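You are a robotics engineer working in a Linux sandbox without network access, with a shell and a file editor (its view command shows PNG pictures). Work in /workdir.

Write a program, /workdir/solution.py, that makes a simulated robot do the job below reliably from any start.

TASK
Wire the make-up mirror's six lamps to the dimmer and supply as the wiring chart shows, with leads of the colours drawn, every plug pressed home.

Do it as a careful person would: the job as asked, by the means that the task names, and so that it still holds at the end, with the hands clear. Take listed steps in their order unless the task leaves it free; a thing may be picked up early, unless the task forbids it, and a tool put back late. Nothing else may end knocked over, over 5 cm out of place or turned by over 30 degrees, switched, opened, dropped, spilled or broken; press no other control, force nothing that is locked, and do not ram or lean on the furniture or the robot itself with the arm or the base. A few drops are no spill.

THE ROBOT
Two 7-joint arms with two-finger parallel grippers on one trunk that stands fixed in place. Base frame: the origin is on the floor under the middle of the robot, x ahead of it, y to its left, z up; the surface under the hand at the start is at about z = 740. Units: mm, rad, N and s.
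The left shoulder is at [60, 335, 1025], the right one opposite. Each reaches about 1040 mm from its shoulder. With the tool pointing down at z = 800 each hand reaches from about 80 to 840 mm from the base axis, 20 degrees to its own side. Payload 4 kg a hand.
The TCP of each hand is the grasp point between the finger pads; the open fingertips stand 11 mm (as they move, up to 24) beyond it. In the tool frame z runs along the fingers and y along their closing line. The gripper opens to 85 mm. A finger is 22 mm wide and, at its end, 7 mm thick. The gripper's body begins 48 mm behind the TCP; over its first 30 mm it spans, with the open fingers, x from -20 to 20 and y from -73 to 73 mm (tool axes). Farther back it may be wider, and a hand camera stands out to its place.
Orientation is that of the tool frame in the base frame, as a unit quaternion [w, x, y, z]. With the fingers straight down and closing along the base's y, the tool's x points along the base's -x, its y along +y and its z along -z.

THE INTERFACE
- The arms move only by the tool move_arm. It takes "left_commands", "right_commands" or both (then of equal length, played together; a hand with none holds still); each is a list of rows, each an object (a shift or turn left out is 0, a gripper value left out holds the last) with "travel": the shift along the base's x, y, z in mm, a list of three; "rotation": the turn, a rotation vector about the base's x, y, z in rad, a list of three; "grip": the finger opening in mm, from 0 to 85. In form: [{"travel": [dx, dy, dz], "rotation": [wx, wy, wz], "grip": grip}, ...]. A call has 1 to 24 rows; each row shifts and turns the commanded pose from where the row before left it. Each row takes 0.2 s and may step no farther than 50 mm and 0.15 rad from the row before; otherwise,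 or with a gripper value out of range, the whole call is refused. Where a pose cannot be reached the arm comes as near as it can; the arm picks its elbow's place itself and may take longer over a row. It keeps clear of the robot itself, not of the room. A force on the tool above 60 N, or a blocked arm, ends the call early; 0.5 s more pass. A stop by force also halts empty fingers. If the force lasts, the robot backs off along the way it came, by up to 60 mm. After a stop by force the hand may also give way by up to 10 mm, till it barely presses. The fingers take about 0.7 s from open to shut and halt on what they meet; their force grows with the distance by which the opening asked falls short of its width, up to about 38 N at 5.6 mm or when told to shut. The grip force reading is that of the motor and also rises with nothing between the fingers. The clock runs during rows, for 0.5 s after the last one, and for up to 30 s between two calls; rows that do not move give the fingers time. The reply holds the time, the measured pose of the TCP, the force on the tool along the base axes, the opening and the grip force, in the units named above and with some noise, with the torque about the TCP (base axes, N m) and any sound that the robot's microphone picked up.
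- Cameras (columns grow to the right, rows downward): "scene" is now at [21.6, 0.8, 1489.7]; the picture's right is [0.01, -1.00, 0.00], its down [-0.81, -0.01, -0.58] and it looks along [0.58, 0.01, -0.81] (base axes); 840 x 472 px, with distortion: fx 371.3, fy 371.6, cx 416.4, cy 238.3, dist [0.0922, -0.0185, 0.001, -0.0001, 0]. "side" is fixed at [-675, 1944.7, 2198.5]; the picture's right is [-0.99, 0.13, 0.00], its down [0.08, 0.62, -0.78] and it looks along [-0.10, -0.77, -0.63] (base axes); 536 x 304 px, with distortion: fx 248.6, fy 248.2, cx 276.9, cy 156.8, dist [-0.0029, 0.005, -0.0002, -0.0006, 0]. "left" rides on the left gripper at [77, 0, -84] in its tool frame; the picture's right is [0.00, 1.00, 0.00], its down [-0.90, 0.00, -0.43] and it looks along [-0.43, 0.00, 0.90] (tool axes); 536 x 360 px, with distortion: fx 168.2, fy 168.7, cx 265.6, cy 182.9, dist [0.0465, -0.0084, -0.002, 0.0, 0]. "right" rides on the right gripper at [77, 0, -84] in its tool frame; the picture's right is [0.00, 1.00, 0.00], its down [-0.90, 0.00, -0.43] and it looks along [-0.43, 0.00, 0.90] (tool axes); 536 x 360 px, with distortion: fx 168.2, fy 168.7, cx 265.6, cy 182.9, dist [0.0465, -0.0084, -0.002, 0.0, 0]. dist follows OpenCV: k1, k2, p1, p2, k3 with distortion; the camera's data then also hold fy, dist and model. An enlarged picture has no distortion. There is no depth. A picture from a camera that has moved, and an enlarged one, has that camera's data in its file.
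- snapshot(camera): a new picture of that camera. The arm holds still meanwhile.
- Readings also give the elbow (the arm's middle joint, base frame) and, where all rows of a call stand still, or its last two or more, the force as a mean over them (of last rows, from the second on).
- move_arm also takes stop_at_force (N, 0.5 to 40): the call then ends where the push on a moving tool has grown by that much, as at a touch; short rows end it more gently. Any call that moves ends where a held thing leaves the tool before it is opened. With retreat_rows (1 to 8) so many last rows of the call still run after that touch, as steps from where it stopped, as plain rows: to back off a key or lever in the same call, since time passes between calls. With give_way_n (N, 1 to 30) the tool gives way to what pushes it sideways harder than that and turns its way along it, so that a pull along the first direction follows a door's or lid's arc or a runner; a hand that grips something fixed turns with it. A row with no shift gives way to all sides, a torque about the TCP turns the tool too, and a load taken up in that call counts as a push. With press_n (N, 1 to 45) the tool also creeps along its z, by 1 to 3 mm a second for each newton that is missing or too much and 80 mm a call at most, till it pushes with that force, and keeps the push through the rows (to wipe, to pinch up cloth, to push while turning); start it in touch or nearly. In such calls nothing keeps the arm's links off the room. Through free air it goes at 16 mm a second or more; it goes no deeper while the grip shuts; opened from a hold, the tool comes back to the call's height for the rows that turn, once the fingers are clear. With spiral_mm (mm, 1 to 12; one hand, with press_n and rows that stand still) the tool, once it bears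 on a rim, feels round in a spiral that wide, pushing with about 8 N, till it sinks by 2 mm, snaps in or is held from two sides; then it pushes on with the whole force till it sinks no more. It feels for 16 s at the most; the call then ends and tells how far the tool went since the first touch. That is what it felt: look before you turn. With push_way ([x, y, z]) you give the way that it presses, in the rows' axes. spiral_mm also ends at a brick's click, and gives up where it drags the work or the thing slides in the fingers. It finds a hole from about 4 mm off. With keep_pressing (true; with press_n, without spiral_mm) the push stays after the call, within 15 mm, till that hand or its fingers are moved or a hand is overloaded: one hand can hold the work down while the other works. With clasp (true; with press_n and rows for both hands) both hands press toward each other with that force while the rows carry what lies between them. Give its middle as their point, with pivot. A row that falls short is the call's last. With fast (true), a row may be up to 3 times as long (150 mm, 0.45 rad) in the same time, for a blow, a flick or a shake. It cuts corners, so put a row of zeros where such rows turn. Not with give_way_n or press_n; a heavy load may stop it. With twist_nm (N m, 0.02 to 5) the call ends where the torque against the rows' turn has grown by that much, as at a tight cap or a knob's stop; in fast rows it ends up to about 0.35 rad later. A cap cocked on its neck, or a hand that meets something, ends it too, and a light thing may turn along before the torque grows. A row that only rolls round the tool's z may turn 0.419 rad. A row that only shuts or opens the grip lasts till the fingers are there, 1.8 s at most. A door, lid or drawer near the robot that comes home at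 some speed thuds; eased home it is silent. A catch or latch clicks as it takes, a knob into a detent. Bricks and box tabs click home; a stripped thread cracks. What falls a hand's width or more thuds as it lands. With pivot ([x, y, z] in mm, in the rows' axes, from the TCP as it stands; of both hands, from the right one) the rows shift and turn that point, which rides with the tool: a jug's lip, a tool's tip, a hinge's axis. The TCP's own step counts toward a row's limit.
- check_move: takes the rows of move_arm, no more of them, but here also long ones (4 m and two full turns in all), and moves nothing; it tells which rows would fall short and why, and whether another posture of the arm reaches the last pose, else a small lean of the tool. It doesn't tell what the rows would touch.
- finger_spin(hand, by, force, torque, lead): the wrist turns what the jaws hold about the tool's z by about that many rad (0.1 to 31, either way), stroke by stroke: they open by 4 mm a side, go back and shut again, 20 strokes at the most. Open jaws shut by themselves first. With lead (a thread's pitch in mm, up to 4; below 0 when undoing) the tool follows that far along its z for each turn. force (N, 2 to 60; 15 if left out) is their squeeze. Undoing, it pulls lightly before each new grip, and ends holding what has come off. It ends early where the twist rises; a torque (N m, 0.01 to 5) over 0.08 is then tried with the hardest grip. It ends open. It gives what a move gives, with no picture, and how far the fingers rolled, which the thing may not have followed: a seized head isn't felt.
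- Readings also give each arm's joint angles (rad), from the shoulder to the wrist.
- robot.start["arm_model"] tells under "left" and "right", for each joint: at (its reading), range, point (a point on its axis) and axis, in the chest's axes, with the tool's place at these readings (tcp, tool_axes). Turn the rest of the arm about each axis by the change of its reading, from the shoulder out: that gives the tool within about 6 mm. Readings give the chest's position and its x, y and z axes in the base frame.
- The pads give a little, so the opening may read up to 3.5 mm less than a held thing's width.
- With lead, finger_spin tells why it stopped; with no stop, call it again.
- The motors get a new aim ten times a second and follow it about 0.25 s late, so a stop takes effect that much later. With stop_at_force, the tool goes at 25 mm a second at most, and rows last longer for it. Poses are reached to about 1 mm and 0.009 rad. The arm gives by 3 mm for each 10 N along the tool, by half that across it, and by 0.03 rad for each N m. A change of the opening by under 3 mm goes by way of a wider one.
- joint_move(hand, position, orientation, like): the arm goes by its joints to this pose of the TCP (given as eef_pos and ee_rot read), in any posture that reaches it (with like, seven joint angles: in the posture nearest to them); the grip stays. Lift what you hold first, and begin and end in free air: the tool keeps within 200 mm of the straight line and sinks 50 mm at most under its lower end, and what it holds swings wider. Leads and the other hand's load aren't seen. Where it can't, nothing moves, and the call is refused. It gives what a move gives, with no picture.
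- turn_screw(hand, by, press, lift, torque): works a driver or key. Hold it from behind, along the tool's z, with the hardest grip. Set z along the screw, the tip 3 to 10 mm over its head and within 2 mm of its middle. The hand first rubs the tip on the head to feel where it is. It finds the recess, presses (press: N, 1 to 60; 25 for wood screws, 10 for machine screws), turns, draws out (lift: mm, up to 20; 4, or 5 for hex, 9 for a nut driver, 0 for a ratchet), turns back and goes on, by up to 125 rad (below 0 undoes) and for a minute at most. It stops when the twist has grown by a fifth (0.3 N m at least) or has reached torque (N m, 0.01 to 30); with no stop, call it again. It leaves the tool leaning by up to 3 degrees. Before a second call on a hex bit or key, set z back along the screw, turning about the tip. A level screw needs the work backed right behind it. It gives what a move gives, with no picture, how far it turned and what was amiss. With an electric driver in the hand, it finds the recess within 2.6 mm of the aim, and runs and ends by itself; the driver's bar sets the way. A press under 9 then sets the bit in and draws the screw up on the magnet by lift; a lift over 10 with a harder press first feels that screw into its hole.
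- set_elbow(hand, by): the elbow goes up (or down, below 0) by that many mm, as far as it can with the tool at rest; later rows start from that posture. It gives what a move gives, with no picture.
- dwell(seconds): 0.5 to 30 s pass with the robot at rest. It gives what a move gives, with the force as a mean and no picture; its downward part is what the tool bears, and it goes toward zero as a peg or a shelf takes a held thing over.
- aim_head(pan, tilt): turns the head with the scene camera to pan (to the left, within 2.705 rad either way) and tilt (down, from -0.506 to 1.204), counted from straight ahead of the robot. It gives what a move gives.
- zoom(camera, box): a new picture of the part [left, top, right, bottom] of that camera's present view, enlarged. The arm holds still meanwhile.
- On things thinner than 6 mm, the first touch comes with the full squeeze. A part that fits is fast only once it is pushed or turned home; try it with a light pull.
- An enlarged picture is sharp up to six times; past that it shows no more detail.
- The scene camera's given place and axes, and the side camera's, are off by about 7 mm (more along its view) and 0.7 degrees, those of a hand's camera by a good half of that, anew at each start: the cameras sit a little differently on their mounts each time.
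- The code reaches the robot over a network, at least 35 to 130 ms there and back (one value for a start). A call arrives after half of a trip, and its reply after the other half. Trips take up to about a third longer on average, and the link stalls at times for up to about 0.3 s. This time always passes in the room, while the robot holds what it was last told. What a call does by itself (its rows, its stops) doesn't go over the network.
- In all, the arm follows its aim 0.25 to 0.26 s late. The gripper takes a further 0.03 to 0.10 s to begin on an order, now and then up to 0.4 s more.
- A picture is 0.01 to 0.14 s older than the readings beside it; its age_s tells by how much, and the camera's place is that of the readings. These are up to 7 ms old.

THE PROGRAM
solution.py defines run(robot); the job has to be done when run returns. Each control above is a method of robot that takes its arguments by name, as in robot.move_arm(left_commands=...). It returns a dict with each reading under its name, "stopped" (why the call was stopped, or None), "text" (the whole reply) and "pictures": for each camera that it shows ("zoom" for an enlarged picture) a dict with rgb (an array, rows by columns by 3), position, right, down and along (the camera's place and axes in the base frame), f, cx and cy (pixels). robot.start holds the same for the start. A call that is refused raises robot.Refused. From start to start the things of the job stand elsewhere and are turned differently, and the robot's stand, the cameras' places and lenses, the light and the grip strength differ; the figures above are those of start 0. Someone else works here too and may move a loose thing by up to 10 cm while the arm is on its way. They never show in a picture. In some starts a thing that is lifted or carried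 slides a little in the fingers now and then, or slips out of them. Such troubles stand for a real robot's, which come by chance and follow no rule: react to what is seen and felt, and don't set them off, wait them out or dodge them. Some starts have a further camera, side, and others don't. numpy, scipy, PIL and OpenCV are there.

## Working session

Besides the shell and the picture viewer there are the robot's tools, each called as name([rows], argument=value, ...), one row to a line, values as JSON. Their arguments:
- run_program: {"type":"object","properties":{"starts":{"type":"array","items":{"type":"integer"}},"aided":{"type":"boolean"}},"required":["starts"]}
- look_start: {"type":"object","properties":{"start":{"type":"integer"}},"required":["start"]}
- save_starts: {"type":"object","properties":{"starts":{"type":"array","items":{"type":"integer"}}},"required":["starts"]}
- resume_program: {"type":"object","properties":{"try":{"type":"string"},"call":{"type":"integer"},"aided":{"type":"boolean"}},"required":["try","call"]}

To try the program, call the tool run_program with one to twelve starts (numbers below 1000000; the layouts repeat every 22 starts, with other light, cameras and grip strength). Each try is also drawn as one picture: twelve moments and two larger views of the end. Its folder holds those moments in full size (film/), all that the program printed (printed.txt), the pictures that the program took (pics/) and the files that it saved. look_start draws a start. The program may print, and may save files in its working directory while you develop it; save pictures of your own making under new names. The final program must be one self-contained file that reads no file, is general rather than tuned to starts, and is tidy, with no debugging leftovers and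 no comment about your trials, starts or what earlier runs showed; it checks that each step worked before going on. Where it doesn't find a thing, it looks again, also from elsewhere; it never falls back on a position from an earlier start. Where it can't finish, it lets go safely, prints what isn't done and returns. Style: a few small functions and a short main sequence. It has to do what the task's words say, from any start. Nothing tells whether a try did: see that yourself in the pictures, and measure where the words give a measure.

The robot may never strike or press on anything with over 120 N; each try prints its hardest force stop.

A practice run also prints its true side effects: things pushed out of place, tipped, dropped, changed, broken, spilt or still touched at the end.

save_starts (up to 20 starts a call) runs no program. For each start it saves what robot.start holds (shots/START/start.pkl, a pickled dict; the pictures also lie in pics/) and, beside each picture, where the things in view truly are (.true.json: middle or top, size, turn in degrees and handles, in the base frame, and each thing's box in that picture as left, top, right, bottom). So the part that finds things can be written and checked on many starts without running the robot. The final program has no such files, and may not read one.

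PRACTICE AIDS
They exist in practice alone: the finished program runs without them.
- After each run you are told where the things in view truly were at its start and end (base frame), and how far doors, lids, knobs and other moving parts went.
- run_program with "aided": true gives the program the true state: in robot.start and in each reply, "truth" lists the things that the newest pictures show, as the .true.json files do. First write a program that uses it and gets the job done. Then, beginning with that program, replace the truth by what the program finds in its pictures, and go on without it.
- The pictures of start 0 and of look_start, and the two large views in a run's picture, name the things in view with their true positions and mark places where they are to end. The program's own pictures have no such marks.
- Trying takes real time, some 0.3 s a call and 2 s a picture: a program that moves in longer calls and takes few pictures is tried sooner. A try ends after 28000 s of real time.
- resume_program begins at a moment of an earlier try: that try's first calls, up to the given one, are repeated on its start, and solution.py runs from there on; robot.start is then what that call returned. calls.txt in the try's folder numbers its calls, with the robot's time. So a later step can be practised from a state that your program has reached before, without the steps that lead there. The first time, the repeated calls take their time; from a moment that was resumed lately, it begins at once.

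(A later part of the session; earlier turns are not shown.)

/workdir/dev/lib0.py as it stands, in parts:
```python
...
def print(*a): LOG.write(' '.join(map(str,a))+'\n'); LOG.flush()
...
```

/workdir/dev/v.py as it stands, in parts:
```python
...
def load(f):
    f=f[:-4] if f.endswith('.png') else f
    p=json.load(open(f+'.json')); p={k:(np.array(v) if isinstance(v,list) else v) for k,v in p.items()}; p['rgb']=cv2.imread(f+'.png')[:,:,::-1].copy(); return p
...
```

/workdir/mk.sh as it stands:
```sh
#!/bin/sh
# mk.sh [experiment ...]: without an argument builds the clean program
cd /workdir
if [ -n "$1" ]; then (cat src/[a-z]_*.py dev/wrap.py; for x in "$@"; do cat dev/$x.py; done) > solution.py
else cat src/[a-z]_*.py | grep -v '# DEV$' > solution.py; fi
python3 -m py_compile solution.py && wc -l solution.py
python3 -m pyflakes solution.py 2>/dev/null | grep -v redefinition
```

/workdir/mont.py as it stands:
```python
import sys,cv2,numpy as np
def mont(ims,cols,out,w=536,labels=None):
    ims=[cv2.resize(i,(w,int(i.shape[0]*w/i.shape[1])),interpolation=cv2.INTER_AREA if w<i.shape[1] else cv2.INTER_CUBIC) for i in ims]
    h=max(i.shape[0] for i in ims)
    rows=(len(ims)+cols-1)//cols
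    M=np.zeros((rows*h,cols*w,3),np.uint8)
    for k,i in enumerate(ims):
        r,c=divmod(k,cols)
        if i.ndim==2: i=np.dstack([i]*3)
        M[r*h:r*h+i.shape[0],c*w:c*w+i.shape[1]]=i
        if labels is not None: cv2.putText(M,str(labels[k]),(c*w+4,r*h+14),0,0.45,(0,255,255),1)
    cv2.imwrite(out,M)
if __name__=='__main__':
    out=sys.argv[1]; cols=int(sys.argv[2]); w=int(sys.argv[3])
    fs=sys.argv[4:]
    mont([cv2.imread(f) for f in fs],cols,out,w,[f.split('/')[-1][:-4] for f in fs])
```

run_program(starts=[44,45,46,47,50,52,53,55])

```text
start 44: the program ran to its end; ended at 713 s after 435 calls; force stops 0; side effects: none; picture: runs/024_start44/film.png
truly, at the start (base frame, mm): red link lead middle [781.0, 303.0, 743.0]; red barrel plug middle [744.0, 236.0, 745.0], turned -17.0 degrees; red barrel plug middle [788.0, 227.0, 745.0], turned 176.0 degrees; blue link lead middle [613.0, 367.0, 742.0]; blue barrel plug middle [578.0, 278.0, 745.0], turned -8.0 degrees; blue barrel plug middle [622.0, 272.0, 745.0], turned 171.0 degrees; white link lead middle [412.0, 252.0, 743.0]; white barrel plug middle [361.0, 203.0, 745.0], turned -33.0 degrees; white barrel plug middle [399.0, 182.0, 745.0], turned 157.0 degrees; white link lead middle [421.0, -347.0, 743.0]; white barrel plug middle [395.0, -280.0, 745.0], turned 7.0 degrees; white barrel plug middle [439.0, -278.0, 745.0], turned 178.0 degrees; white link lead middle [564.0, -404.0, 743.0]; white barrel plug middle [517.0, -350.0, 745.0], turned 27.0 degrees; white barrel plug middle [558.0, -333.0, 745.0], turned -162.0 degrees; white link lead middle [657.0, -440.0, 743.0]
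truly, at the end (base frame, mm): red link lead middle [638.0, 178.0, 856.0]; red barrel plug middle [658.0, 175.0, 786.0], turned 164.0 degrees; red barrel plug middle [598.0, 175.0, 786.0], turned -144.0 degrees; blue link lead middle [605.0, -211.0, 827.0]; blue barrel plug middle [498.0, -245.0, 786.0], turned 134.0 degrees; blue barrel plug middle [698.0, -245.0, 786.0], turned -123.0 degrees; white link lead middle [709.0, -137.0, 852.0]; white barrel plug middle [698.0, -120.0, 786.0], turned 168.0 degrees; white barrel plug middle [698.0, -165.0, 786.0], turned -155.0 degrees; white link lead middle [711.0, -25.0, 851.0]; white barrel plug middle [698.0, -40.0, 786.0], turned -179.0 degrees; white barrel plug middle [698.0, 5.0, 786.0], turned 150.0 degrees; white link lead middle [510.0, 130.0, 849.0]; white barrel plug middle [498.0, 85.0, 786.0], turned -165.0 degrees; white barrel plug middle [498.0, 175.0, 786.0], turned 150.0 degrees; white link lead middle [512.0, -31.0, 846.0]
All seven leads are plugged in.

start 45: the program ran to its end; ended at 725 s after 453 calls; force stops 0; side effects: none; picture: runs/024_start45/film.png
truly, at the start (base frame, mm): red link lead middle [823.0, 344.0, 743.0]; red barrel plug middle [775.0, 284.0, 745.0], turned -27.0 degrees; red barrel plug middle [816.0, 268.0, 745.0], turned 166.0 degrees; blue link lead middle [633.0, 431.0, 742.0]; blue barrel plug middle [615.0, 337.0, 745.0], turned 3.0 degrees; blue barrel plug middle [659.0, 339.0, 745.0], turned -178.0 degrees; white link lead middle [472.0, 391.0, 743.0]; white barrel plug middle [462.0, 320.0, 745.0], turned 6.0 degrees; white barrel plug middle [505.0, 328.0, 745.0], turned -164.0 degrees; white link lead middle [412.0, -265.0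, 743.0]; white barrel plug middle [379.0, -201.0, 745.0], turned 13.0 degrees; white barrel plug middle [423.0, -194.0, 745.0], turned -176.0 degrees; white link lead middle [551.0, -338.0, 743.0]; white barrel plug middle [527.0, -270.0, 745.0], turned 6.0 degrees; white barrel plug middle [571.0, -269.0, 745.0], turned 176.0 degrees; white link lead middle [621.0, -392.0, 743.0]
truly, at the end (base frame, mm): red link lead middle [642.0, 226.0, 853.0]; red barrel plug middle [658.0, 226.0, 786.0], turned 159.0 degrees; red barrel plug middle [598.0, 225.0, 786.0], turned -107.0 degrees; blue link lead middle [605.0, -160.0, 827.0]; blue barrel plug middle [498.0, -195.0, 786.0], turned 134.0 degrees; blue barrel plug middle [698.0, -195.0, 786.0], turned -118.0 degrees; white link lead middle [707.0, 38.0, 852.0]; white barrel plug middle [698.0, 55.0, 786.0], turned 166.0 degrees; white barrel plug middle [698.0, 10.0, 786.0], turned -138.0 degrees; white link lead middle [712.0, -94.0, 851.0]; white barrel plug middle [698.0, -115.0, 786.0], turned -167.0 degrees; white barrel plug middle [698.0, -70.0, 786.0], turned 156.0 degrees; white link lead middle [510.0, 181.0, 849.0]; white barrel plug middle [498.0, 135.0, 786.0], turned -166.0 degrees; white barrel plug middle [498.0, 225.0, 786.0], turned 152.0 degrees; white link lead middle [511.0, 27.0, 851.0]
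All seven leads are plugged in.

start 46: the program ran to its end; ended at 685 s after 419 calls; force stops 0; side effects: none; picture: runs/024_start46/film.png
truly, at the start (base frame, mm): red link lead middle [784.0, 400.0, 743.0]; red barrel plug middle [736.0, 341.0, 745.0], turned -28.0 degrees; red barrel plug middle [777.0, 324.0, 745.0], turned 166.0 degrees; blue link lead middle [664.0, 444.0, 742.0]; blue barrel plug middle [631.0, 354.0, 745.0], turned -7.0 degrees; blue barrel plug middle [675.0, 349.0, 745.0], turned 172.0 degrees; white link lead middle [494.0, 413.0, 743.0]; white barrel plug middle [491.0, 341.0, 745.0], turned 11.0 degrees; white barrel plug middle [534.0, 353.0, 745.0], turned -159.0 degrees; white link lead middle [387.0, -297.0, 743.0]; white barrel plug middle [382.0, -226.0, 745.0], turned -10.0 degrees; white barrel plug middle [424.0, -237.0, 745.0], turned 161.0 degrees; white link lead middle [544.0, -372.0, 743.0]; white barrel plug middle [527.0, -303.0, 745.0], turned 0.0 degrees; white barrel plug middle [571.0, -306.0, 745.0], turned 171.0 degrees; white link lead middle [665.0, -384.0, 743.0]
truly, at the end (base frame, mm): red link lead middle [688.0, 227.0, 855.0]; red barrel plug middle [708.0, 225.0, 786.0], turned 162.0 degrees; red barrel plug middle [648.0, 225.0, 786.0], turned -138.0 degrees; blue link lead middle [654.0, -161.0, 828.0]; blue barrel plug middle [548.0, -195.0, 786.0], turned 134.0 degrees; blue barrel plug middle [748.0, -195.0, 786.0], turned -120.0 degrees; white link lead middle [761.0, 37.0, 851.0]; white barrel plug middle [748.0, 55.0, 786.0], turned 167.0 degrees; white barrel plug middle [748.0, 10.0, 786.0], turned -165.0 degrees; white link lead middle [762.0, -99.0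, 850.0]; white barrel plug middle [748.0, -115.0, 786.0], turned -165.0 degrees; white barrel plug middle [748.0, -70.0, 786.0], turned 145.0 degrees; white link lead middle [559.0, 180.0, 849.0]; white barrel plug middle [548.0, 135.0, 786.0], turned -163.0 degrees; white barrel plug middle [548.0, 225.0, 786.0], turned 140.0 degrees; white link lead middle [561.0, 27.0, 851.0]
All seven leads are plugged in.

start 47: the program ran to its end; ended at 732 s after 460 calls; force stops 0; side effects: none; picture: runs/024_start47/film.png
truly, at the start (base frame, mm): red link lead middle [826.0, 347.0, 743.0]; red barrel plug middle [808.0, 273.0, 745.0], turned -2.0 degrees; red barrel plug middle [852.0, 276.0, 745.0], turned -168.0 degrees; blue link lead middle [575.0, 488.0, 742.0]; blue barrel plug middle [549.0, 396.0, 745.0], turned -2.0 degrees; blue barrel plug middle [593.0, 394.0, 745.0], turned 177.0 degrees; white link lead middle [410.0, 427.0, 743.0]; white barrel plug middle [413.0, 356.0, 745.0], turned 16.0 degrees; white barrel plug middle [454.0, 371.0, 745.0], turned -154.0 degrees; white link lead middle [396.0, -217.0, 743.0]; white barrel plug middle [341.0, -171.0, 745.0], turned 37.0 degrees; white barrel plug middle [378.0, -148.0, 745.0], turned -153.0 degrees; white link lead middle [505.0, -294.0, 743.0]; white barrel plug middle [493.0, -224.0, 745.0], turned -4.0 degrees; white barrel plug middle [536.0, -230.0, 745.0], turned 167.0 degrees; white link lead middle [633.0, -291.0, 743.0]
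truly, at the end (base frame, mm): red link lead middle [615.0, 302.0, 840.0]; red barrel plug middle [598.0, 275.0, 786.0], turned -76.0 degrees; red barrel plug middle [658.0, 275.0, 786.0], turned 80.0 degrees; blue link lead middle [596.0, -164.0, 845.0]; blue barrel plug middle [698.0, -145.0, 786.0], turned -88.0 degrees; blue barrel plug middle [498.0, -145.0, 786.0], turned 100.0 degrees; white link lead middle [711.0, 88.0, 851.0]; white barrel plug middle [698.0, 105.0, 786.0], turned 167.0 degrees; white barrel plug middle [698.0, 60.0, 786.0], turned -162.0 degrees; white link lead middle [712.0, -50.0, 851.0]; white barrel plug middle [698.0, -65.0, 786.0], turned -164.0 degrees; white barrel plug middle [698.0, -21.0, 786.0], turned 152.0 degrees; white link lead middle [510.0, 229.0, 849.0]; white barrel plug middle [498.0, 185.0, 786.0], turned -164.0 degrees; white barrel plug middle [498.0, 275.0, 786.0], turned 138.0 degrees; white link lead middle [511.0, 70.0, 847.0]
5 IN to 4 OUT: the hanging plug doesn't show
3 OUT to 4 IN: the hanging plug doesn't show
All seven leads are plugged in.

start 50: the program ran to its end; ended at 772 s after 468 calls; force stops 0; side effects: none; picture: runs/024_start50/film.png
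truly, at the start (base frame, mm): red link lead middle [761.0, 385.0, 743.0]; red barrel plug middle [745.0, 310.0, 745.0], turned -1.0 degrees; red barrel plug middle [789.0, 314.0, 745.0], turned -166.0 degrees; blue link lead middle [594.0, 417.0, 742.0]; blue barrel plug middle [612.0, 323.0, 745.0], turned 24.0 degrees; blue barrel plug middle [652.0, 341.0, 745.0], turned -157.0 degrees; white link lead middle [373.0, 310.0, 743.0]; white barrel plug middle [394.0, 241.0, 745.0], turned 31.0 degrees; white barrel plug middle [430.0, 267.0, 745.0], turned -139.0 degrees; white link lead middle [427.0, -369.0, 743.0]; white barrel plug middle [401.0, -303.0, 745.0], turned 8.0 degrees; white barrel plug middle [445.0, -300.0, 745.0], turned 178.0 degrees; white link lead middle [577.0, -391.0, 743.0]; white barrel plug middle [535.0, -333.0, 745.0], turned -174.0 degrees; white barrel plug middle [577.0, -320.0, 745.0], turned 24.0 degrees; white link lead middle [626.0, -342.0, 745.0]
truly, at the end (base frame, mm): red link lead middle [615.0, 250.0, 844.0]; red barrel plug middle [598.0, 225.0, 786.0], turned -74.0 degrees; red barrel plug middle [657.0, 226.0, 786.0], turned 73.0 degrees; blue link lead middle [605.0, -160.0, 821.0]; blue barrel plug middle [498.0, -195.0, 786.0], turned 131.0 degrees; blue barrel plug middle [698.0, -195.0, 786.0], turned -122.0 degrees; white link lead middle [708.0, 40.0, 852.0]; white barrel plug middle [698.0, 56.0, 786.0], turned 169.0 degrees; white barrel plug middle [698.0, 10.0, 786.0], turned -134.0 degrees; white link lead middle [712.0, -117.0, 842.0]; white barrel plug middle [698.0, -115.0, 786.0], turned -165.0 degrees; white barrel plug middle [698.0, -70.0, 786.0], turned 152.0 degrees; white link lead middle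 [509.0, 180.0, 849.0]; white barrel plug middle [498.0, 135.0, 786.0], turned -165.0 degrees; white barrel plug middle [498.0, 225.0, 786.0], turned 151.0 degrees; white link lead middle [511.0, 27.0, 850.0]
6 IN to 5 OUT: stopped in row 3 (right hand): the arm was blocked; the commanded pose is now the measured one
All seven leads are plugged in.

start 52: the program ran to its end; ended at 719 s after 441 calls; force stops 0; side effects: none; picture: runs/024_start52/film.png
truly, at the start (base frame, mm): red link lead middle [745.0, 498.0, 743.0]; red barrel plug middle [743.0, 422.0, 745.0], turned 9.0 degrees; red barrel plug middle [785.0, 433.0, 745.0], turned -157.0 degrees; blue link lead middle [652.0, 490.0, 742.0]; blue barrel plug middle [648.0, 394.0, 745.0], turned 11.0 degrees; blue barrel plug middle [691.0, 403.0, 745.0], turned -170.0 degrees; white link lead middle [449.0, 399.0, 743.0]; white barrel plug middle [432.0, 330.0, 745.0], turned 0.0 degrees; white barrel plug middle [476.0, 333.0, 745.0], turned -170.0 degrees; white link lead middle [437.0, -193.0, 743.0]; white barrel plug middle [438.0, -121.0, 745.0], turned -15.0 degrees; white barrel plug middle [480.0, -136.0, 745.0], turned 156.0 degrees; white link lead middle [573.0, -282.0, 743.0]; white barrel plug middle [576.0, -211.0, 745.0], turned -16.0 degrees; white barrel plug middle [617.0, -226.0, 745.0], turned 154.0 degrees; white link lead middle [671.0, -242.0, 743.0]
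truly, at the end (base frame, mm): red link lead middle [689.0, 327.0, 855.0]; red barrel plug middle [708.0, 326.0, 786.0], turned 161.0 degrees; red barrel plug middle [648.0, 325.0, 786.0], turned -147.0 degrees; blue link lead middle [655.0, -60.0, 827.0]; blue barrel plug middle [548.0, -95.0, 786.0], turned 133.0 degrees; blue barrel plug middle [748.0, -95.0, 786.0], turned -117.0 degrees; white link lead middle [761.0, 14.0, 851.0]; white barrel plug middle [748.0, 30.0, 786.0], turned 165.0 degrees; white barrel plug middle [748.0, -15.0, 786.0], turned -138.0 degrees; white link lead middle [760.0, 126.0, 851.0]; white barrel plug middle [748.0, 110.0, 786.0], turned 179.0 degrees; white barrel plug middle [748.0, 155.0, 786.0], turned 152.0 degrees; white link lead middle [560.0, 279.0, 849.0]; white barrel plug middle [548.0, 235.0, 786.0], turned -165.0 degrees; white barrel plug middle [548.0, 325.0, 786.0], turned 151.0 degrees; white link lead middle [561.0, 126.0, 851.0]
3 OUT to 4 IN: the hanging plug doesn't show
All seven leads are plugged in.

start 53: the program ran to its end; ended at 951 s after 601 calls; force stops 0; side effects: ml white2 b is still touched; picture: runs/024_start53/film.png
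truly, at the start (base frame, mm): red link lead middle [801.0, 280.0, 743.0]; red barrel plug middle [758.0, 217.0, 745.0], turned -24.0 degrees; red barrel plug middle [800.0, 203.0, 745.0], turned 170.0 degrees; blue link lead middle [668.0, 316.0, 742.0]; blue barrel plug middle [627.0, 230.0, 745.0], turned -12.0 degrees; blue barrel plug middle [670.0, 220.0, 745.0], turned 167.0 degrees; white link lead middle [432.0, 253.0, 743.0]; white barrel plug middle [429.0, 181.0, 745.0], turned 11.0 degrees; white barrel plug middle [471.0, 193.0, 745.0], turned -159.0 degrees; white link lead middle [458.0, -422.0, 743.0]; white barrel plug middle [444.0, -352.0, 745.0], turned -2.0 degrees; white barrel plug middle [487.0, -357.0, 745.0], turned 169.0 degrees; white link lead middle [598.0, -435.0, 743.0]; white barrel plug middle [580.0, -366.0, 745.0], turned 1.0 degrees; white barrel plug middle [624.0, -369.0, 745.0], turned 172.0 degrees; white link lead middle [661.0, -476.0, 743.0]
truly, at the end (base frame, mm): red link lead middle [687.0, 125.0, 855.0]; red barrel plug middle [708.0, 125.0, 786.0], turned 164.0 degrees; red barrel plug middle [648.0, 125.0, 786.0], turned -142.0 degrees; blue link lead middle [655.0, -261.0, 829.0]; blue barrel plug middle [548.0, -295.0, 786.0], turned 134.0 degrees; blue barrel plug middle [748.0, -295.0, 786.0], turned -120.0 degrees; white link lead middle [761.0, -61.0, 851.0]; white barrel plug middle [748.0, -44.0, 786.0], turned 171.0 degrees; white barrel plug middle [748.0, -90.0, 786.0], turned -164.0 degrees; white link lead middle [762.0, -197.0, 851.0]; white barrel plug middle [748.0, -215.0, 786.0], turned -164.0 degrees; white barrel plug middle [748.0, -170.0, 786.0], turned 178.0 degrees; white link lead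 middle [199.0, -30.0, 89.0]; white barrel plug middle [189.0, -100.0, 51.0], turned -57.0 degrees; white barrel plug middle [130.0, -36.0, 145.0], turned -66.0 degrees; white link lead middle [562.0, -74.0, 851.0]
dimmer OUT to 1 IN: the fingers didn't shut on the plug
dimmer OUT to 1 IN: the hanging plug doesn't show
dimmer OUT to 1 IN: the hanging plug doesn't show
dimmer OUT to 1 IN: the hanging plug doesn't show
dimmer OUT to 1 IN: the hanging plug doesn't show
dimmer OUT to 1 IN: the hanging plug doesn't show
dimmer OUT to 1 IN: the hanging plug doesn't show
dimmer OUT to 1 IN: the hanging plug doesn't show
dimmer OUT to 1 IN: the hanging plug doesn't show
dimmer OUT to 1 IN: the hanging plug doesn't show
dimmer OUT to 1 IN: the hanging plug doesn't show
dimmer OUT to 1 IN: the hanging plug doesn't show
dimmer OUT to 1 IN: no white plug shows
Not done: white lead from dimmer OUT to 1 IN

start 55: the program ran to its end; ended at 765 s after 469 calls; force stops 0; side effects: none; picture: runs/024_start55/film.png
truly, at the start (base frame, mm): red link lead middle [793.0, 363.0, 743.0]; red barrel plug middle [801.0, 287.0, 745.0], turned 17.0 degrees; red barrel plug middle [841.0, 304.0, 745.0], turned -150.0 degrees; blue link lead middle [568.0, 471.0, 742.0]; blue barrel plug middle [589.0, 378.0, 745.0], turned 26.0 degrees; blue barrel plug middle [628.0, 397.0, 745.0], turned -155.0 degrees; white link lead middle [500.0, 442.0, 743.0]; white barrel plug middle [471.0, 377.0, 745.0], turned -11.0 degrees; white barrel plug middle [514.0, 372.0, 745.0], turned 179.0 degrees; white link lead middle [334.0, -211.0, 743.0]; white barrel plug middle [331.0, -140.0, 745.0], turned -11.0 degrees; white barrel plug middle [374.0, -152.0, 745.0],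 turned 159.0 degrees; white link lead middle [543.0, -318.0, 743.0]; white barrel plug middle [514.0, -253.0, 745.0], turned 10.0 degrees; white barrel plug middle [558.0, -248.0, 745.0], turned -179.0 degrees; white link lead middle [636.0, -325.0, 743.0]
truly, at the end (base frame, mm): red link lead middle [641.0, 274.0, 855.0]; red barrel plug middle [658.0, 275.0, 786.0], turned 163.0 degrees; red barrel plug middle [598.0, 275.0, 786.0], turned -159.0 degrees; blue link lead middle [605.0, -110.0, 829.0]; blue barrel plug middle [498.0, -145.0, 786.0], turned 135.0 degrees; blue barrel plug middle [698.0, -145.0, 786.0], turned -127.0 degrees; white link lead middle [712.0, 87.0, 851.0]; white barrel plug middle [698.0, 105.0, 786.0], turned 167.0 degrees; white barrel plug middle [698.0, 60.0, 786.0], turned -168.0 degrees; white link lead middle [711.0, -49.0, 851.0]; white barrel plug middle [698.0, -65.0, 786.0], turned -164.0 degrees; white barrel plug middle [698.0, -20.0, 786.0], turned 153.0 degrees; white link lead middle [507.0, 232.0, 851.0]; white barrel plug middle [498.0, 186.0, 787.0], turned -167.0 degrees; white barrel plug middle [498.0, 276.0, 786.0], turned 169.0 degrees; white link lead middle [512.0, 77.0, 851.0]
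All seven leads are plugged in.
```

View /workdir/runs/024_start53/film.png

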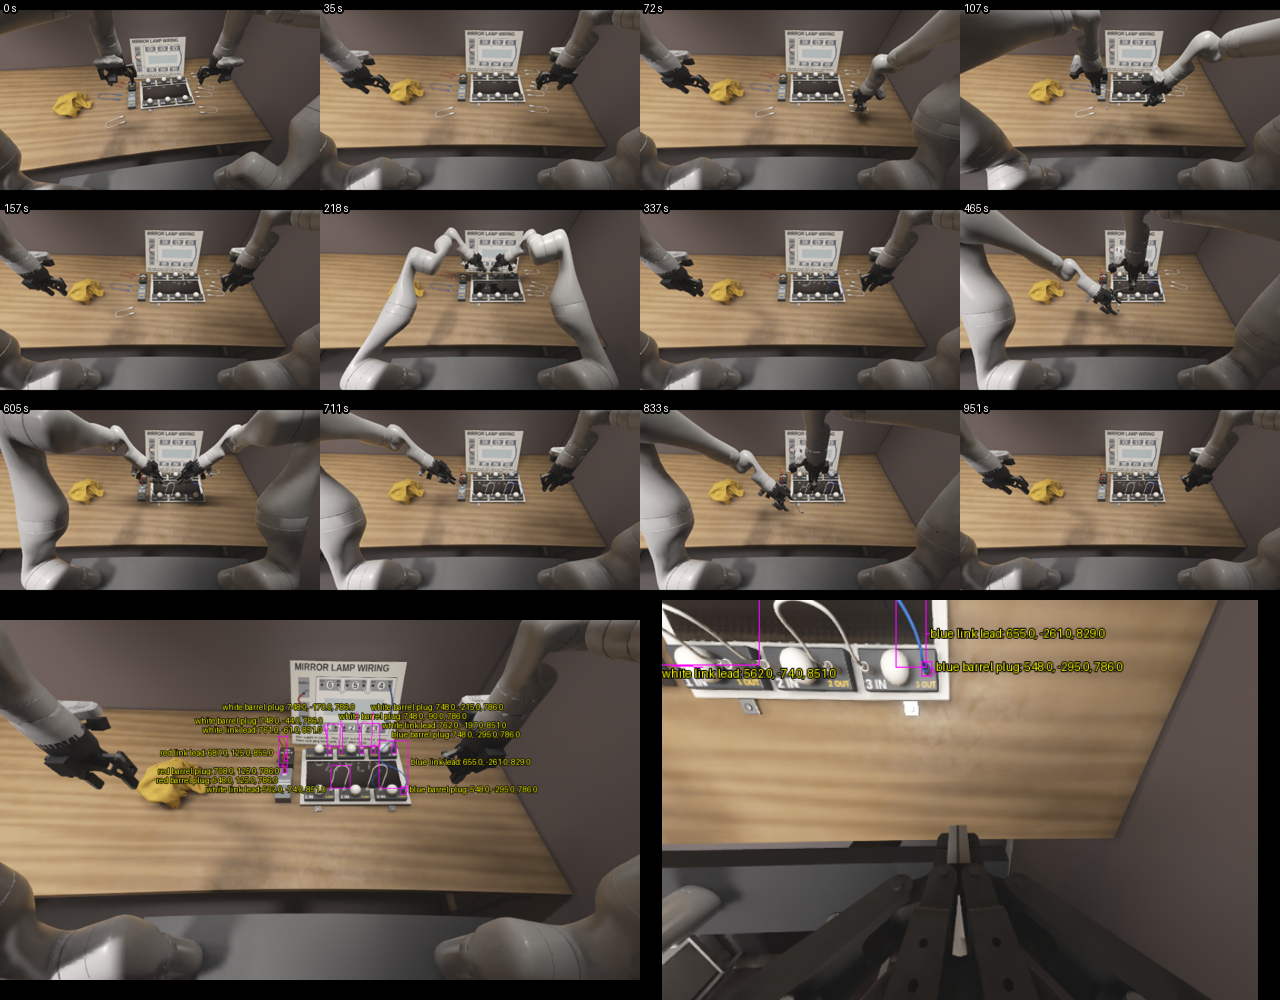

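```bash
cd /workdir && ls runs/024_start53 runs/024_start53/pics | head -30; ls runs/024_start53/pics | wc -l; head -30 runs/024_start53/calls.txt | cut -c1-200; cat dev/v.py; ./mk.sh x2
```

```text
runs/024_start53:
calls.txt
film
film.png
pics
printed.txt
solution.py

runs/024_start53/pics:
000_left.json
000_left.png
000_right.json
000_right.png
000_scene.json
000_scene.png
000_side.json
000_side.png
002_scene.json
002_scene.png
006_zoom.json
006_zoom.png
007_zoom.json
007_zoom.png
008_zoom.json
008_zoom.png
011_zoom.json
011_zoom.png
013_zoom.json
013_zoom.png
016_zoom.json
354
1 1.1 s aim_head
2 1.2 s snapshot
3 6.4 s move_arm
4 9.0 s joint_move
5 9.1 s zoom
6 9.2 s zoom
7 9.9 s zoom
8 15.0 s move_arm
9 15.1 s zoom
10 19.4 s move_arm
11 19.4 s zoom
12 21.7 s move_arm
13 21.8 s zoom
14 25.5 s move_arm
15 25.5 s zoom
16 27.8 s move_arm
17 27.8 s zoom
18 32.6 s move_arm
19 35.1 s joint_move
20 38.8 s move_arm
21 38.9 s zoom
22 43.1 s move_arm
23 43.2 s zoom
24 45.5 s move_arm
25 45.5 s zoom
26 49.2 s move_arm
27 49.3 s zoom
28 51.6 s move_arm
29 51.6 s zoom
30 54.8 s move_arm
import sys,json,glob,pickle,time,os; sys.path[:0]=['/workdir','/workdir/dev']
from mont import mont
for _f in sorted(glob.glob('/workdir/src/[a-y]_*.py')): exec(compile(open(_f).read(),_f,'exec'))
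def log(*a): pass
def keep(*a): pass
def unkeep(f):
    vs,rest=pickle.load(open(f,'rb')); out=[]
    for p,o,a in vs:
        v=View(p,np.zeros(6)); v.origin,v.axes=o,a; out.append(v)
    return out,rest
def cal(d):
    m,c=pickle.load(open(f'/workdir/runs/{d}/cal.pkl','rb')); return Mirror(*m),c
np.set_printoptions(precision=2,suppress=True,linewidth=170)
def load(f):
    f=f[:-4] if f.endswith('.png') else f
    p=json.load(open(f+'.json')); p={k:(np.array(v) if isinstance(v,list) else v) for k,v in p.items()}; p['rgb']=cv2.imread(f+'.png')[:,:,::-1].copy(); return p
def draw(view,plugs,half=32,size=360,at=None):
    c=middle(plugs[0]) if at is None else at; s=view.scale(c); k=size/(2*half*s); o=view.project(c)-half*s
    I=cv2.warpAffine(view.rgb[:,:,::-1],np.array([[k,0,-k*o[0]],[0,k,-k*o[1]]]),(size,size),flags=cv2.INTER_CUBIC)
    for plug,col in zip(plugs,[(0,255,0),(0,0,255),(255,0,0)]*20):
        for u in (view.project(outline(plug,view.origin)[0])-o)*k: cv2.circle(I,tuple(np.rint(u*8).astype(int)),8,col,-1,cv2.LINE_AA,3)
    return I
1002 solution.py
```

```bash
cd /workdir && wc -l solution.py && tail -5 solution.py && ls runs | tail -12
```

```text
1002 solution.py
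def run(robot):
    try: _run(Spy(robot))
    except Exception:
        log(traceback.format_exc()); print("crash"); return
    keep("end", [RIG.look("scene", MIRROR.to_base((0,40,30)), 170)], MIRROR)
022_start5
022_start7
023_start4
023_start7
024_start44
024_start45
024_start46
024_start47
024_start50
024_start52
024_start53
024_start55
```

run_program(starts=[47,50,52,53,55], aided=true)

```text
start 47: the program ran to its end; ended at 702 s after 441 calls; force stops 0; side effects: none; picture: runs/025_start47/film.png
truly, at the start (base frame, mm): red link lead middle [826.0, 347.0, 743.0]; red barrel plug middle [808.0, 273.0, 745.0], turned -2.0 degrees; red barrel plug middle [852.0, 276.0, 745.0], turned -168.0 degrees; blue link lead middle [575.0, 488.0, 742.0]; blue barrel plug middle [549.0, 396.0, 745.0], turned -2.0 degrees; blue barrel plug middle [593.0, 394.0, 745.0], turned 177.0 degrees; white link lead middle [410.0, 427.0, 743.0]; white barrel plug middle [413.0, 356.0, 745.0], turned 16.0 degrees; white barrel plug middle [454.0, 371.0, 745.0], turned -154.0 degrees; white link lead middle [396.0, -217.0, 743.0]; white barrel plug middle [341.0, -171.0, 745.0], turned 37.0 degrees; white barrel plug middle [378.0, -148.0, 745.0], turned -153.0 degrees; white link lead middle [505.0, -294.0, 743.0]; white barrel plug middle [493.0, -224.0, 745.0], turned -4.0 degrees; white barrel plug middle [536.0, -230.0, 745.0], turned 167.0 degrees; white link lead middle [633.0, -291.0, 743.0]
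truly, at the end (base frame, mm): red link lead middle [610.0, 301.0, 827.0]; red barrel plug middle [598.0, 275.0, 786.0], turned -106.0 degrees; red barrel plug middle [658.0, 275.0, 786.0], turned 104.0 degrees; blue link lead middle [596.0, -164.0, 843.0]; blue barrel plug middle [698.0, -145.0, 786.0], turned -94.0 degrees; blue barrel plug middle [498.0, -145.0, 786.0], turned 106.0 degrees; white link lead middle [711.0, 87.0, 850.0]; white barrel plug middle [698.0, 105.0, 786.0], turned 163.0 degrees; white barrel plug middle [698.0, 60.0, 786.0], turned -164.0 degrees; white link lead middle [710.0, -49.0, 851.0]; white barrel plug middle [698.0, -65.0, 786.0], turned -166.0 degrees; white barrel plug middle [698.0, -20.0, 786.0], turned 147.0 degrees; white link lead middle [512.0, 230.0, 848.0]; white barrel plug middle [498.0, 185.0, 786.0], turned -160.0 degrees; white barrel plug middle [498.0, 275.0, 786.0], turned 133.0 degrees; white link lead middle [511.0, 77.0, 851.0]
All seven leads are plugged in.

start 50: the program ran to its end; ended at 722 s after 438 calls; force stops 0; side effects: none; picture: runs/025_start50/film.png
truly, at the start (base frame, mm): red link lead middle [761.0, 385.0, 743.0]; red barrel plug middle [745.0, 310.0, 745.0], turned -1.0 degrees; red barrel plug middle [789.0, 314.0, 745.0], turned -166.0 degrees; blue link lead middle [594.0, 417.0, 742.0]; blue barrel plug middle [612.0, 323.0, 745.0], turned 24.0 degrees; blue barrel plug middle [652.0, 341.0, 745.0], turned -157.0 degrees; white link lead middle [373.0, 310.0, 743.0]; white barrel plug middle [394.0, 241.0, 745.0], turned 31.0 degrees; white barrel plug middle [430.0, 267.0, 745.0], turned -139.0 degrees; white link lead middle [427.0, -369.0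, 743.0]; white barrel plug middle [401.0, -303.0, 745.0], turned 8.0 degrees; white barrel plug middle [445.0, -300.0, 745.0], turned 178.0 degrees; white link lead middle [577.0, -391.0, 743.0]; white barrel plug middle [535.0, -333.0, 745.0], turned -174.0 degrees; white barrel plug middle [577.0, -320.0, 745.0], turned 24.0 degrees; white link lead middle [626.0, -342.0, 745.0]
truly, at the end (base frame, mm): red link lead middle [616.0, 252.0, 842.0]; red barrel plug middle [598.0, 225.0, 786.0], turned -75.0 degrees; red barrel plug middle [658.0, 226.0, 786.0], turned 74.0 degrees; blue link lead middle [605.0, -160.0, 827.0]; blue barrel plug middle [498.0, -195.0, 786.0], turned 133.0 degrees; blue barrel plug middle [698.0, -195.0, 786.0], turned -121.0 degrees; white link lead middle [713.0, 40.0, 850.0]; white barrel plug middle [698.0, 55.0, 786.0], turned 170.0 degrees; white barrel plug middle [698.0, 11.0, 786.0], turned -162.0 degrees; white link lead middle [712.0, -98.0, 851.0]; white barrel plug middle [698.0, -115.0, 786.0], turned -165.0 degrees; white barrel plug middle [698.0, -70.0, 786.0], turned 147.0 degrees; white link lead middle [509.0, 181.0, 849.0]; white barrel plug middle [498.0, 135.0, 786.0], turned -165.0 degrees; white barrel plug middle [498.0, 225.0, 786.0], turned 152.0 degrees; white link lead middle [513.0, 21.0, 846.0]
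All seven leads are plugged in.

start 52: the program ran to its end; ended at 711 s after 431 calls; force stops 0; side effects: none; picture: runs/025_start52/film.png
truly, at the start (base frame, mm): red link lead middle [745.0, 498.0, 743.0]; red barrel plug middle [743.0, 422.0, 745.0], turned 9.0 degrees; red barrel plug middle [785.0, 433.0, 745.0], turned -157.0 degrees; blue link lead middle [652.0, 490.0, 742.0]; blue barrel plug middle [648.0, 394.0, 745.0], turned 11.0 degrees; blue barrel plug middle [691.0, 403.0, 745.0], turned -170.0 degrees; white link lead middle [449.0, 399.0, 743.0]; white barrel plug middle [432.0, 330.0, 745.0], turned 0.0 degrees; white barrel plug middle [476.0, 333.0, 745.0], turned -170.0 degrees; white link lead middle [437.0, -193.0, 743.0]; white barrel plug middle [438.0, -121.0, 745.0], turned -15.0 degrees; white barrel plug middle [480.0, -136.0, 745.0], turned 156.0 degrees; white link lead middle [573.0, -282.0, 743.0]; white barrel plug middle [576.0, -211.0, 745.0], turned -16.0 degrees; white barrel plug middle [617.0, -226.0, 745.0], turned 154.0 degrees; white link lead middle [671.0, -242.0, 743.0]
truly, at the end (base frame, mm): red link lead middle [688.0, 327.0, 856.0]; red barrel plug middle [708.0, 325.0, 786.0], turned 162.0 degrees; red barrel plug middle [648.0, 325.0, 786.0], turned -148.0 degrees; blue link lead middle [647.0, -122.0, 827.0]; blue barrel plug middle [748.0, -95.0, 786.0], turned -90.0 degrees; blue barrel plug middle [548.0, -95.0, 786.0], turned 106.0 degrees; white link lead middle [761.0, 15.0, 851.0]; white barrel plug middle [748.0, 30.0, 786.0], turned 165.0 degrees; white barrel plug middle [748.0, -15.0, 786.0], turned -137.0 degrees; white link lead middle [760.0, 126.0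, 851.0]; white barrel plug middle [748.0, 110.0, 786.0], turned 179.0 degrees; white barrel plug middle [748.0, 155.0, 786.0], turned 144.0 degrees; white link lead middle [559.0, 281.0, 849.0]; white barrel plug middle [548.0, 235.0, 786.0], turned -164.0 degrees; white barrel plug middle [548.0, 325.0, 786.0], turned 148.0 degrees; white link lead middle [562.0, 119.0, 845.0]
All seven leads are plugged in.

start 53: the program ran to its end; ended at 723 s after 465 calls; force stops 0; side effects: none; picture: runs/025_start53/film.png
truly, at the start (base frame, mm): red link lead middle [801.0, 280.0, 743.0]; red barrel plug middle [758.0, 217.0, 745.0], turned -24.0 degrees; red barrel plug middle [800.0, 203.0, 745.0], turned 170.0 degrees; blue link lead middle [668.0, 316.0, 742.0]; blue barrel plug middle [627.0, 230.0, 745.0], turned -12.0 degrees; blue barrel plug middle [670.0, 220.0, 745.0], turned 167.0 degrees; white link lead middle [432.0, 253.0, 743.0]; white barrel plug middle [429.0, 181.0, 745.0], turned 11.0 degrees; white barrel plug middle [471.0, 193.0, 745.0], turned -159.0 degrees; white link lead middle [458.0, -422.0, 743.0]; white barrel plug middle [444.0, -352.0, 745.0], turned -2.0 degrees; white barrel plug middle [487.0, -357.0, 745.0], turned 169.0 degrees; white link lead middle [598.0, -435.0, 743.0]; white barrel plug middle [580.0, -366.0, 745.0], turned 1.0 degrees; white barrel plug middle [624.0, -369.0, 745.0], turned 172.0 degrees; white link lead middle [661.0, -476.0, 743.0]
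truly, at the end (base frame, mm): red link lead middle [692.0, 119.0, 853.0]; red barrel plug middle [708.0, 125.0, 786.0], turned 147.0 degrees; red barrel plug middle [648.0, 125.0, 786.0], turned -133.0 degrees; blue link lead middle [654.0, -260.0, 827.0]; blue barrel plug middle [548.0, -295.0, 786.0], turned 134.0 degrees; blue barrel plug middle [748.0, -295.0, 786.0], turned -116.0 degrees; white link lead middle [761.0, -63.0, 851.0]; white barrel plug middle [748.0, -45.0, 786.0], turned 171.0 degrees; white barrel plug middle [748.0, -90.0, 786.0], turned -178.0 degrees; white link lead middle [762.0, -197.0, 851.0]; white barrel plug middle [748.0, -215.0, 786.0], turned -165.0 degrees; white barrel plug middle [748.0, -170.0, 786.0], turned 169.0 degrees; white link lead middle [561.0, 75.0, 848.0]; white barrel plug middle [548.0, 35.0, 786.0], turned -164.0 degrees; white barrel plug middle [548.0, 125.0, 786.0], turned 146.0 degrees; white link lead middle [560.0, -72.0, 851.0]
3 OUT to 4 IN: the hanging plug doesn't show
supply OUT to dimmer IN: stopped in row 6 (right hand): the held thing left the tool; the commanded pose is now the measured one
All seven leads are plugged in.

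start 55: the program ran to its end; ended at 805 s after 500 calls; force stops 0; side effects: none; picture: runs/025_start55/film.png
truly, at the start (base frame, mm): red link lead middle [793.0, 363.0, 743.0]; red barrel plug middle [801.0, 287.0, 745.0], turned 17.0 degrees; red barrel plug middle [841.0, 304.0, 745.0], turned -150.0 degrees; blue link lead middle [568.0, 471.0, 742.0]; blue barrel plug middle [589.0, 378.0, 745.0], turned 26.0 degrees; blue barrel plug middle [628.0, 397.0, 745.0], turned -155.0 degrees; white link lead middle [500.0, 442.0, 743.0]; white barrel plug middle [471.0, 377.0, 745.0], turned -11.0 degrees; white barrel plug middle [514.0, 372.0, 745.0], turned 179.0 degrees; white link lead middle [334.0, -211.0, 743.0]; white barrel plug middle [331.0, -140.0, 745.0], turned -11.0 degrees; white barrel plug middle [374.0, -152.0, 745.0], turned 159.0 degrees; white link lead middle [543.0, -318.0, 743.0]; white barrel plug middle [514.0, -253.0, 745.0], turned 10.0 degrees; white barrel plug middle [558.0, -248.0, 745.0], turned -179.0 degrees; white link lead middle [636.0, -325.0, 743.0]
truly, at the end (base frame, mm): red link lead middle [617.0, 296.0, 846.0]; red barrel plug middle [658.0, 275.0, 786.0], turned -104.0 degrees; red barrel plug middle [598.0, 274.0, 786.0], turned 106.0 degrees; blue link lead middle [605.0, -110.0, 828.0]; blue barrel plug middle [498.0, -145.0, 786.0], turned 135.0 degrees; blue barrel plug middle [698.0, -145.0, 786.0], turned -122.0 degrees; white link lead middle [690.0, 88.0, 852.0]; white barrel plug middle [698.0, 60.0, 786.0], turned -87.0 degrees; white barrel plug middle [698.0, 105.0, 786.0], turned 69.0 degrees; white link lead middle [708.0, -49.0, 852.0]; white barrel plug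 middle [698.0, -65.0, 786.0], turned -165.0 degrees; white barrel plug middle [698.0, -20.0, 786.0], turned 163.0 degrees; white link lead middle [510.0, 229.0, 849.0]; white barrel plug middle [498.0, 185.0, 786.0], turned -163.0 degrees; white barrel plug middle [498.0, 275.0, 786.0], turned 151.0 degrees; white link lead middle [512.0, 70.0, 846.0]
6 IN to 5 OUT: stopped in row 10 (left hand): the held thing left the tool; the commanded pose is now the measured one
supply OUT to dimmer IN: stopped in row 10 (left hand): the held thing left the tool; the commanded pose is now the measured one
supply OUT to dimmer IN: the plug isn't where it lay
All seven leads are plugged in.
```

```bash
cd /workdir && ./ev.sh 025 | cut -c1-170 | head -120
```

```text
== 025_start47
 L 5 IN; L 6 IN; L 3 OUT; L supply OUT; L dimmer OUT; L 1 OUT; L 2 OUT;
      home 0.38 -1.77
      home 0.38 -1.77
  inhand sd [0.7 0.3 1.  0.8] mean [ 1.   0.1 -0.   0.2] looks 30
== 025_start50
 L 5 IN; L 6 IN; L 3 OUT; L supply OUT; L dimmer OUT; L 1 OUT; L 2 OUT;
  inhand sd [1.5 0.3 1.2 0.9] mean [ 0.2 -0.1  0.2  0.7] looks 30
== 025_start52
 L 5 IN; L 6 IN; L 3 OUT; L supply OUT; L dimmer OUT; L 1 OUT; L 2 OUT;
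      home 0.39 -0.72
      home 0.39 -0.72
  inhand sd [1.3 0.3 0.8 0.7] mean [0.4 0.2 0.  0.2] looks 28
== 025_start53
 L 5 IN; L 6 IN; L 3 OUT;
      hanging [-32.88  -0.28  -2.22] [-0.37 -0.08  0.92] 0.33 0.53 gap 0.35
   SETBACK the hanging plug doesn't show L supply OUT;
     # 232 move_arm t 383.50 left the tool
   SETBACK stopped in row 6 (right hand): the held thing left the tool; the commanded pose is now the measured one
      hanging [-4.83 -8.52  7.44] [-0.18  0.28  0.94] 0.49 0.59 gap 0.66 L dimmer OUT; L 1 OUT; L 2 OUT;
  inhand sd [1.3 0.3 0.8 1. ] mean [0.4 0.  0.4 0.1] looks 33
== 025_start55
 L 5 IN; L 6 IN;
     # 100 move_arm t 166.00 heard: thud
   SETBACK stopped in row 10 (left hand): the held thing left the tool; the commanded pose is now the measured one L 3 OUT; L supply OUT;
     # 232 move_arm t 386.00 heard: thud
   SETBACK stopped in row 10 (left hand): the held thing left the tool; the commanded pose is now the measured one
   SETBACK the plug isn't where it lay
      SLID right [-4.1  0.1  1.7  4.8] t 483.10 L dimmer OUT; L 1 OUT; L 2 OUT;
  inhand sd [1.9 0.3 1.2 1. ] mean [-0.2 -0.1 -0.2  0.3] looks 30
```

```bash
cd /workdir && for p in "53 22[2-9]\|23[0-9]" "55 9[4-9]\|10[0-3]" "55 22[6-9]\|23[0-9]\|24[0-9]\|25[0-3]"; do set -- $p; echo "== $1"; grep -v "lying\|zoom" runs/025_start$1/log.txt | grep -A1 "# \($2\) " | sed 's/move_arm //; s/, / /g; s/\([0-9][0-9]\)\.[0-9]\([] ]\)/\1\2/g; s/q\[[^]]*\] ey[-0-9]*//g' | cut -c1-220; done; grep -c . runs/025_start55/log.txt; grep "left the tool" runs/025_start55/log.txt | head -1 | cut -c200-900
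```

```text
== 53
  # 222 t 370.60 L [396 60 1081] F[0.2 0.2 -0.1] w10  R [437 -120 908] F[1.0 -0.1 0.2] w71   
  # 223 t 373.60 R [418 -60 883] F[-0.1 -0.2 0.2] w71   
   hanging [-10.22  -2.51  -3.78] [ 0.08 -0.09  0.99] 0.79 0.76 gap 1.42
  # 226 t 376.10 R [389 -8.3 875] F[0.6 -0.9 -0.3] w71   
  # 227 t 377.20 R [391 -10 876] F[-0.3 0.5 -0.1] w71   
   hanging [-1.12 -0.57  0.46] [ 0.11 -0.1   0.99] 0.77 0.61 gap 0.35
  # 230 t 379.10 R [391 -10 876] F[-1.1 -0.5 0.5] w10   
   watch [ 0.2  2.  -0.6] [ 1.2  2.  -0.6]
  # 231 t 381.30 L [398 94 1067] F[-1.1 0.4 0.2] w10  R [398 -80 1002] F[0.2 -0.1 -0.3] w10   
   INHAND right [-0.8  0.3  1.1 -1.5] t 381.30
  # 232 t 383.50 L [397 93 963] F[0.4 -0.3 -0.5] w10  R [398 -106 1051] F[-0.3 -0.3 -0.6] w0.1   ['stopped in row 6 (right hand): the held thing left the tool; the commanded pose is now the measured one']
SETBACK stopped in row 6 (right hand): the held thing left the tool; the commanded pose is now the measured one
  # 233 t 385.00 R [398 -106 1051] F[0.2 0.0 -0.4] w70   
  # 234 t 386.80 L [399 60 1082] F[-0.7 -1.1 -0.1] w10  R [436 -118 913] F[0.1 -0.3 0.5] w70   
  # 235 t 389.70 R [418 -59 881] F[0.6 0.3 -0.1] w70   
   hanging [-10.07   6.79  -9.64] [ 0.11 -0.08  0.99] 0.80 0.68 gap 0.99
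  # 238 t 392.40 R [391 -2.3 869] F[0.2 -0.5 -0.3] w70   
  # 239 t 393.50 R [391 -1.4 871] F[0.4 0.3 0.3] w70   
   hanging [ 0.08 -0.75  0.07] [ 0.11 -0.08  0.99] 0.79 0.66 gap 1.35
== 55
  # 94 t 156.70 L [471 375 826] F[0.8 0.0 0.6] w22   
  # 95 t 158.50 L [472 374 775] F[0.5 0.2 -0.5] w22   
  # 96 t 159.70 L [473 374 779] F[-0.5 -0.1 0.7] w22   
  # 97 t 160.80 L [471 374 778] F[0.2 0.1 -0.6] w22   
  # 98 t 162.40 L [472 374 764] F[-0.5 -0.3 0.5] w22  {'stop_at_force': 12} 
  # 99 t 163.60 L [472 374 764] F[0.4 -0.9 0.4] w10   
  # 100 t 166.00 L [472 372 966] F[-1.1 0.4 0.9] w0.0   ['heard: thud' 'stopped in row 10 (left hand): the held thing left the tool; the commanded pose is now the measured one']
SETBACK stopped in row 10 (left hand): the held thing left the tool; the commanded pose is now the measured one
  # 101 t 169.10 L [398 471 1017] F[0.5 0.1 0.7] w0.0  R [421 -334 1019] F[-1.3 0.1 0.8] w24   
   choose 3.65 left Plug(tip=array([523  343.23 745.07]) axis=array([-0.1   0.99  0.  ])) 1 0.00
== 55
  # 227 t 377.90 L [767 284 824] F[0.0 0.2 0.1] w22   
  # 228 t 379.70 L [787 289 781] F[0.6 0.1 -0.1] w22   
  # 229 t 380.90 L [788 287 780] F[-0.4 0.3 -0.2] w22   
  # 230 t 382.40 L [793 284 769] F[-0.5 0.4 4.0] w22  {'stop_at_force': 12} 
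  # 231 t 383.60 L [793 284 768] F[-0.5 0.8 2.0] w10   
  # 232 t 386.00 L [779 288 960] F[0.0 0.0 2.9] w0.2   ['heard: thud' 'stopped in row 10 (left hand): the held thing left the tool; the commanded pose is now the measured one']
SETBACK stopped in row 10 (left hand): the held thing left the tool; the commanded pose is now the measured one
  # 233 t 389.60 L [397 471 1015] F[-0.6 0.7 0.1] w0.2  R [419 -336 1021] F[0.0 1.1 0.3] w24   
   choose 22.44 left Plug(tip=array([865.05 362  745.07]) axis=array([-0.99  0.15  0.  ])) -1 0.21
  # 238 t 398.10 L [398 471 1015] F[0.4 0.1 0.8] w50   
  # 239 t 401.00 L [801 360 954] F[0.7 1.1 0.8] w50   
  # 240 t 403.10 L [825 364 819] F[-0.4 -0.5 -0.4] w50   
SETBACK the plug isn't where it lay
  # 242 t 404.60 L [816 365 865] F[-1.1 0.4 0.7] w50   
  # 243 t 405.80 L [806 367 942] F[-0.4 -0.3 0.4] w50   
  # 244 t 408.80 L [398 469 1022] F[0.0 0.7 -0.9] w50  R [419 -334 1020] F[-0.1 0.5 -0.5] w24   
   choose 33.38 left Plug(tip=array([817.95 314.78 745.07]) axis=array([-0.24  0.97  0.  ])) 1 0.38
  # 249 t 416.90 L [398 468 1022] F[0.4 -0.1 -0.3] w50   
  # 250 t 421.00 L [780 334 952] F[-0.7 0.5 -0.7] w50   
  # 251 t 424.00 L [783 332 821] F[-0.8 -0.2 0.4] w50   
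  # 253 t 425.20 L [784 332 820] F[1.0 0.1 0.8] w22   
  # 254 t 426.80 L [798 338 781] F[0.8 -0.3 0.5] w22   
3839
e commanded pose is now the measured one']
```

```bash
cd /workdir && python3 - <<'P'
import json,glob,numpy as np
for f in sorted(glob.glob('runs/024_start53/pics/*_zoom.json')):
    p=json.load(open(f)); n=int(f.split('/')[-1][:3])
    if 255<n<340: print(n, np.round(p['position']), end=' | ')
P
sed -n 255,300p runs/024_start53/calls.txt | tr '\n' ';'
```

```text
256 [  22.   -0. 1490.] | 257 [ 433. -118.  872.] | 268 [  22.   -0. 1490.] | 269 [452. 167. 900.] | 273 [  22.   -0. 1490.] | 274 [434. 105. 882.] | 291 [  22.   -0. 1490.] | 292 [  22.   -0. 1490.] | 293 [  22.   -0. 1490.] | 294 [  22.   -0. 1490.] | 299 [ 572. -445.  908.] | 310 [  22.   -0. 1490.] | 311 [454. 166. 898.] | 316 [  22.   -0. 1490.] | 317 [429. 119. 880.] | 327 [  22.   -0. 1490.] | 328 [ 451. -167.  900.] | 331 [  22.   -0. 1490.] | 332 [ 434. -112.  889.] | 255 438.1 s move_arm;256 440.2 s move_arm;257 440.3 s zoom;258 441.5 s move_arm;259 443.1 s move_arm;260 444.2 s move_arm;261 445.8 s move_arm;262 447.0 s move_arm;263 450.6 s move_arm;264 452.6 s move_arm;265 453.8 s move_arm;266 459.1 s move_arm;267 462.1 s move_arm;268 462.1 s zoom;269 462.2 s zoom;270 464.6 s move_arm;271 465.7 s move_arm;272 466.9 s move_arm;273 466.9 s zoom;274 467.0 s zoom;275 468.8 s move_arm;276 470.9 s move_arm;277 472.9 s move_arm;278 474.2 s move_arm;279 475.6 s move_arm;280 476.5 s move_arm;281 477.4 s move_arm;282 482.2 s move_arm;283 485.1 s move_arm;284 485.2 s zoom;285 485.2 s zoom;286 487.5 s move_arm;287 488.7 s move_arm;288 488.7 s zoom;289 488.8 s zoom;290 490.5 s move_arm;291 492.4 s move_arm;292 494.7 s move_arm;293 496.8 s move_arm;294 498.2 s move_arm;295 499.4 s move_arm;296 503.2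 s move_arm;297 504.2 s move_arm;298 505.6 s move_arm;299 509.2 s move_arm;300 510.2 s move_arm;
```

```bash
cd /workdir && python3 - <<'P'
import json,glob,numpy as np
for f in sorted(glob.glob('runs/024_start53/pics/*_zoom.json')):
    p=json.load(open(f)); n=int(f.split('/')[-1][:3])
    if n>330 and p['position'][2]<1400: print(n, np.round(p['position']).astype(int).tolist(), end=' | ')
P
cat mont.py
```

```text
332 [434, -112, 889] | 356 [647, -483, 908] | 370 [452, 163, 899] | 374 [424, 116, 871] | 386 [453, -167, 897] | 391 [431, -113, 889] | 415 [767, -472, 909] | 429 [454, 164, 896] | 433 [424, 120, 882] | 444 [454, -168, 899] | 449 [433, -116, 887] | 502 [454, 165, 900] | 510 [452, 162, 901] | 517 [452, 163, 898] | 534 [459, -42, 913] | 548 [454, 164, 896] | 555 [454, 164, 898] | 562 [451, 161, 897] | 570 [454, 164, 899] | 599 [436, -60, 908] | 612 [454, 166, 900] | 619 [454, 164, 897] | 626 [455, 166, 898] | 633 [453, 163, 897] | 644 [503, -402, 1091] | 648 [787, -397, 1092] | 651 [505, 156, 1090] | 654 [772, 168, 1093] | import sys,cv2,numpy as np
def mont(ims,cols,out,w=536,labels=None):
    ims=[cv2.resize(i,(w,int(i.shape[0]*w/i.shape[1])),interpolation=cv2.INTER_AREA if w<i.shape[1] else cv2.INTER_CUBIC) for i in ims]
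    h=max(i.shape[0] for i in ims)
    rows=(len(ims)+cols-1)//cols
    M=np.zeros((rows*h,cols*w,3),np.uint8)
    for k,i in enumerate(ims):
        r,c=divmod(k,cols)
        if i.ndim==2: i=np.dstack([i]*3)
        M[r*h:r*h+i.shape[0],c*w:c*w+i.shape[1]]=i
        if labels is not None: cv2.putText(M,str(labels[k]),(c*w+4,r*h+14),0,0.45,(0,255,255),1)
    cv2.imwrite(out,M)
if __name__=='__main__':
    out=sys.argv[1]; cols=int(sys.argv[2]); w=int(sys.argv[3])
    fs=sys.argv[4:]
    mont([cv2.imread(f) for f in fs],cols,out,w,[f.split('/')[-1][:-4] for f in fs])
```

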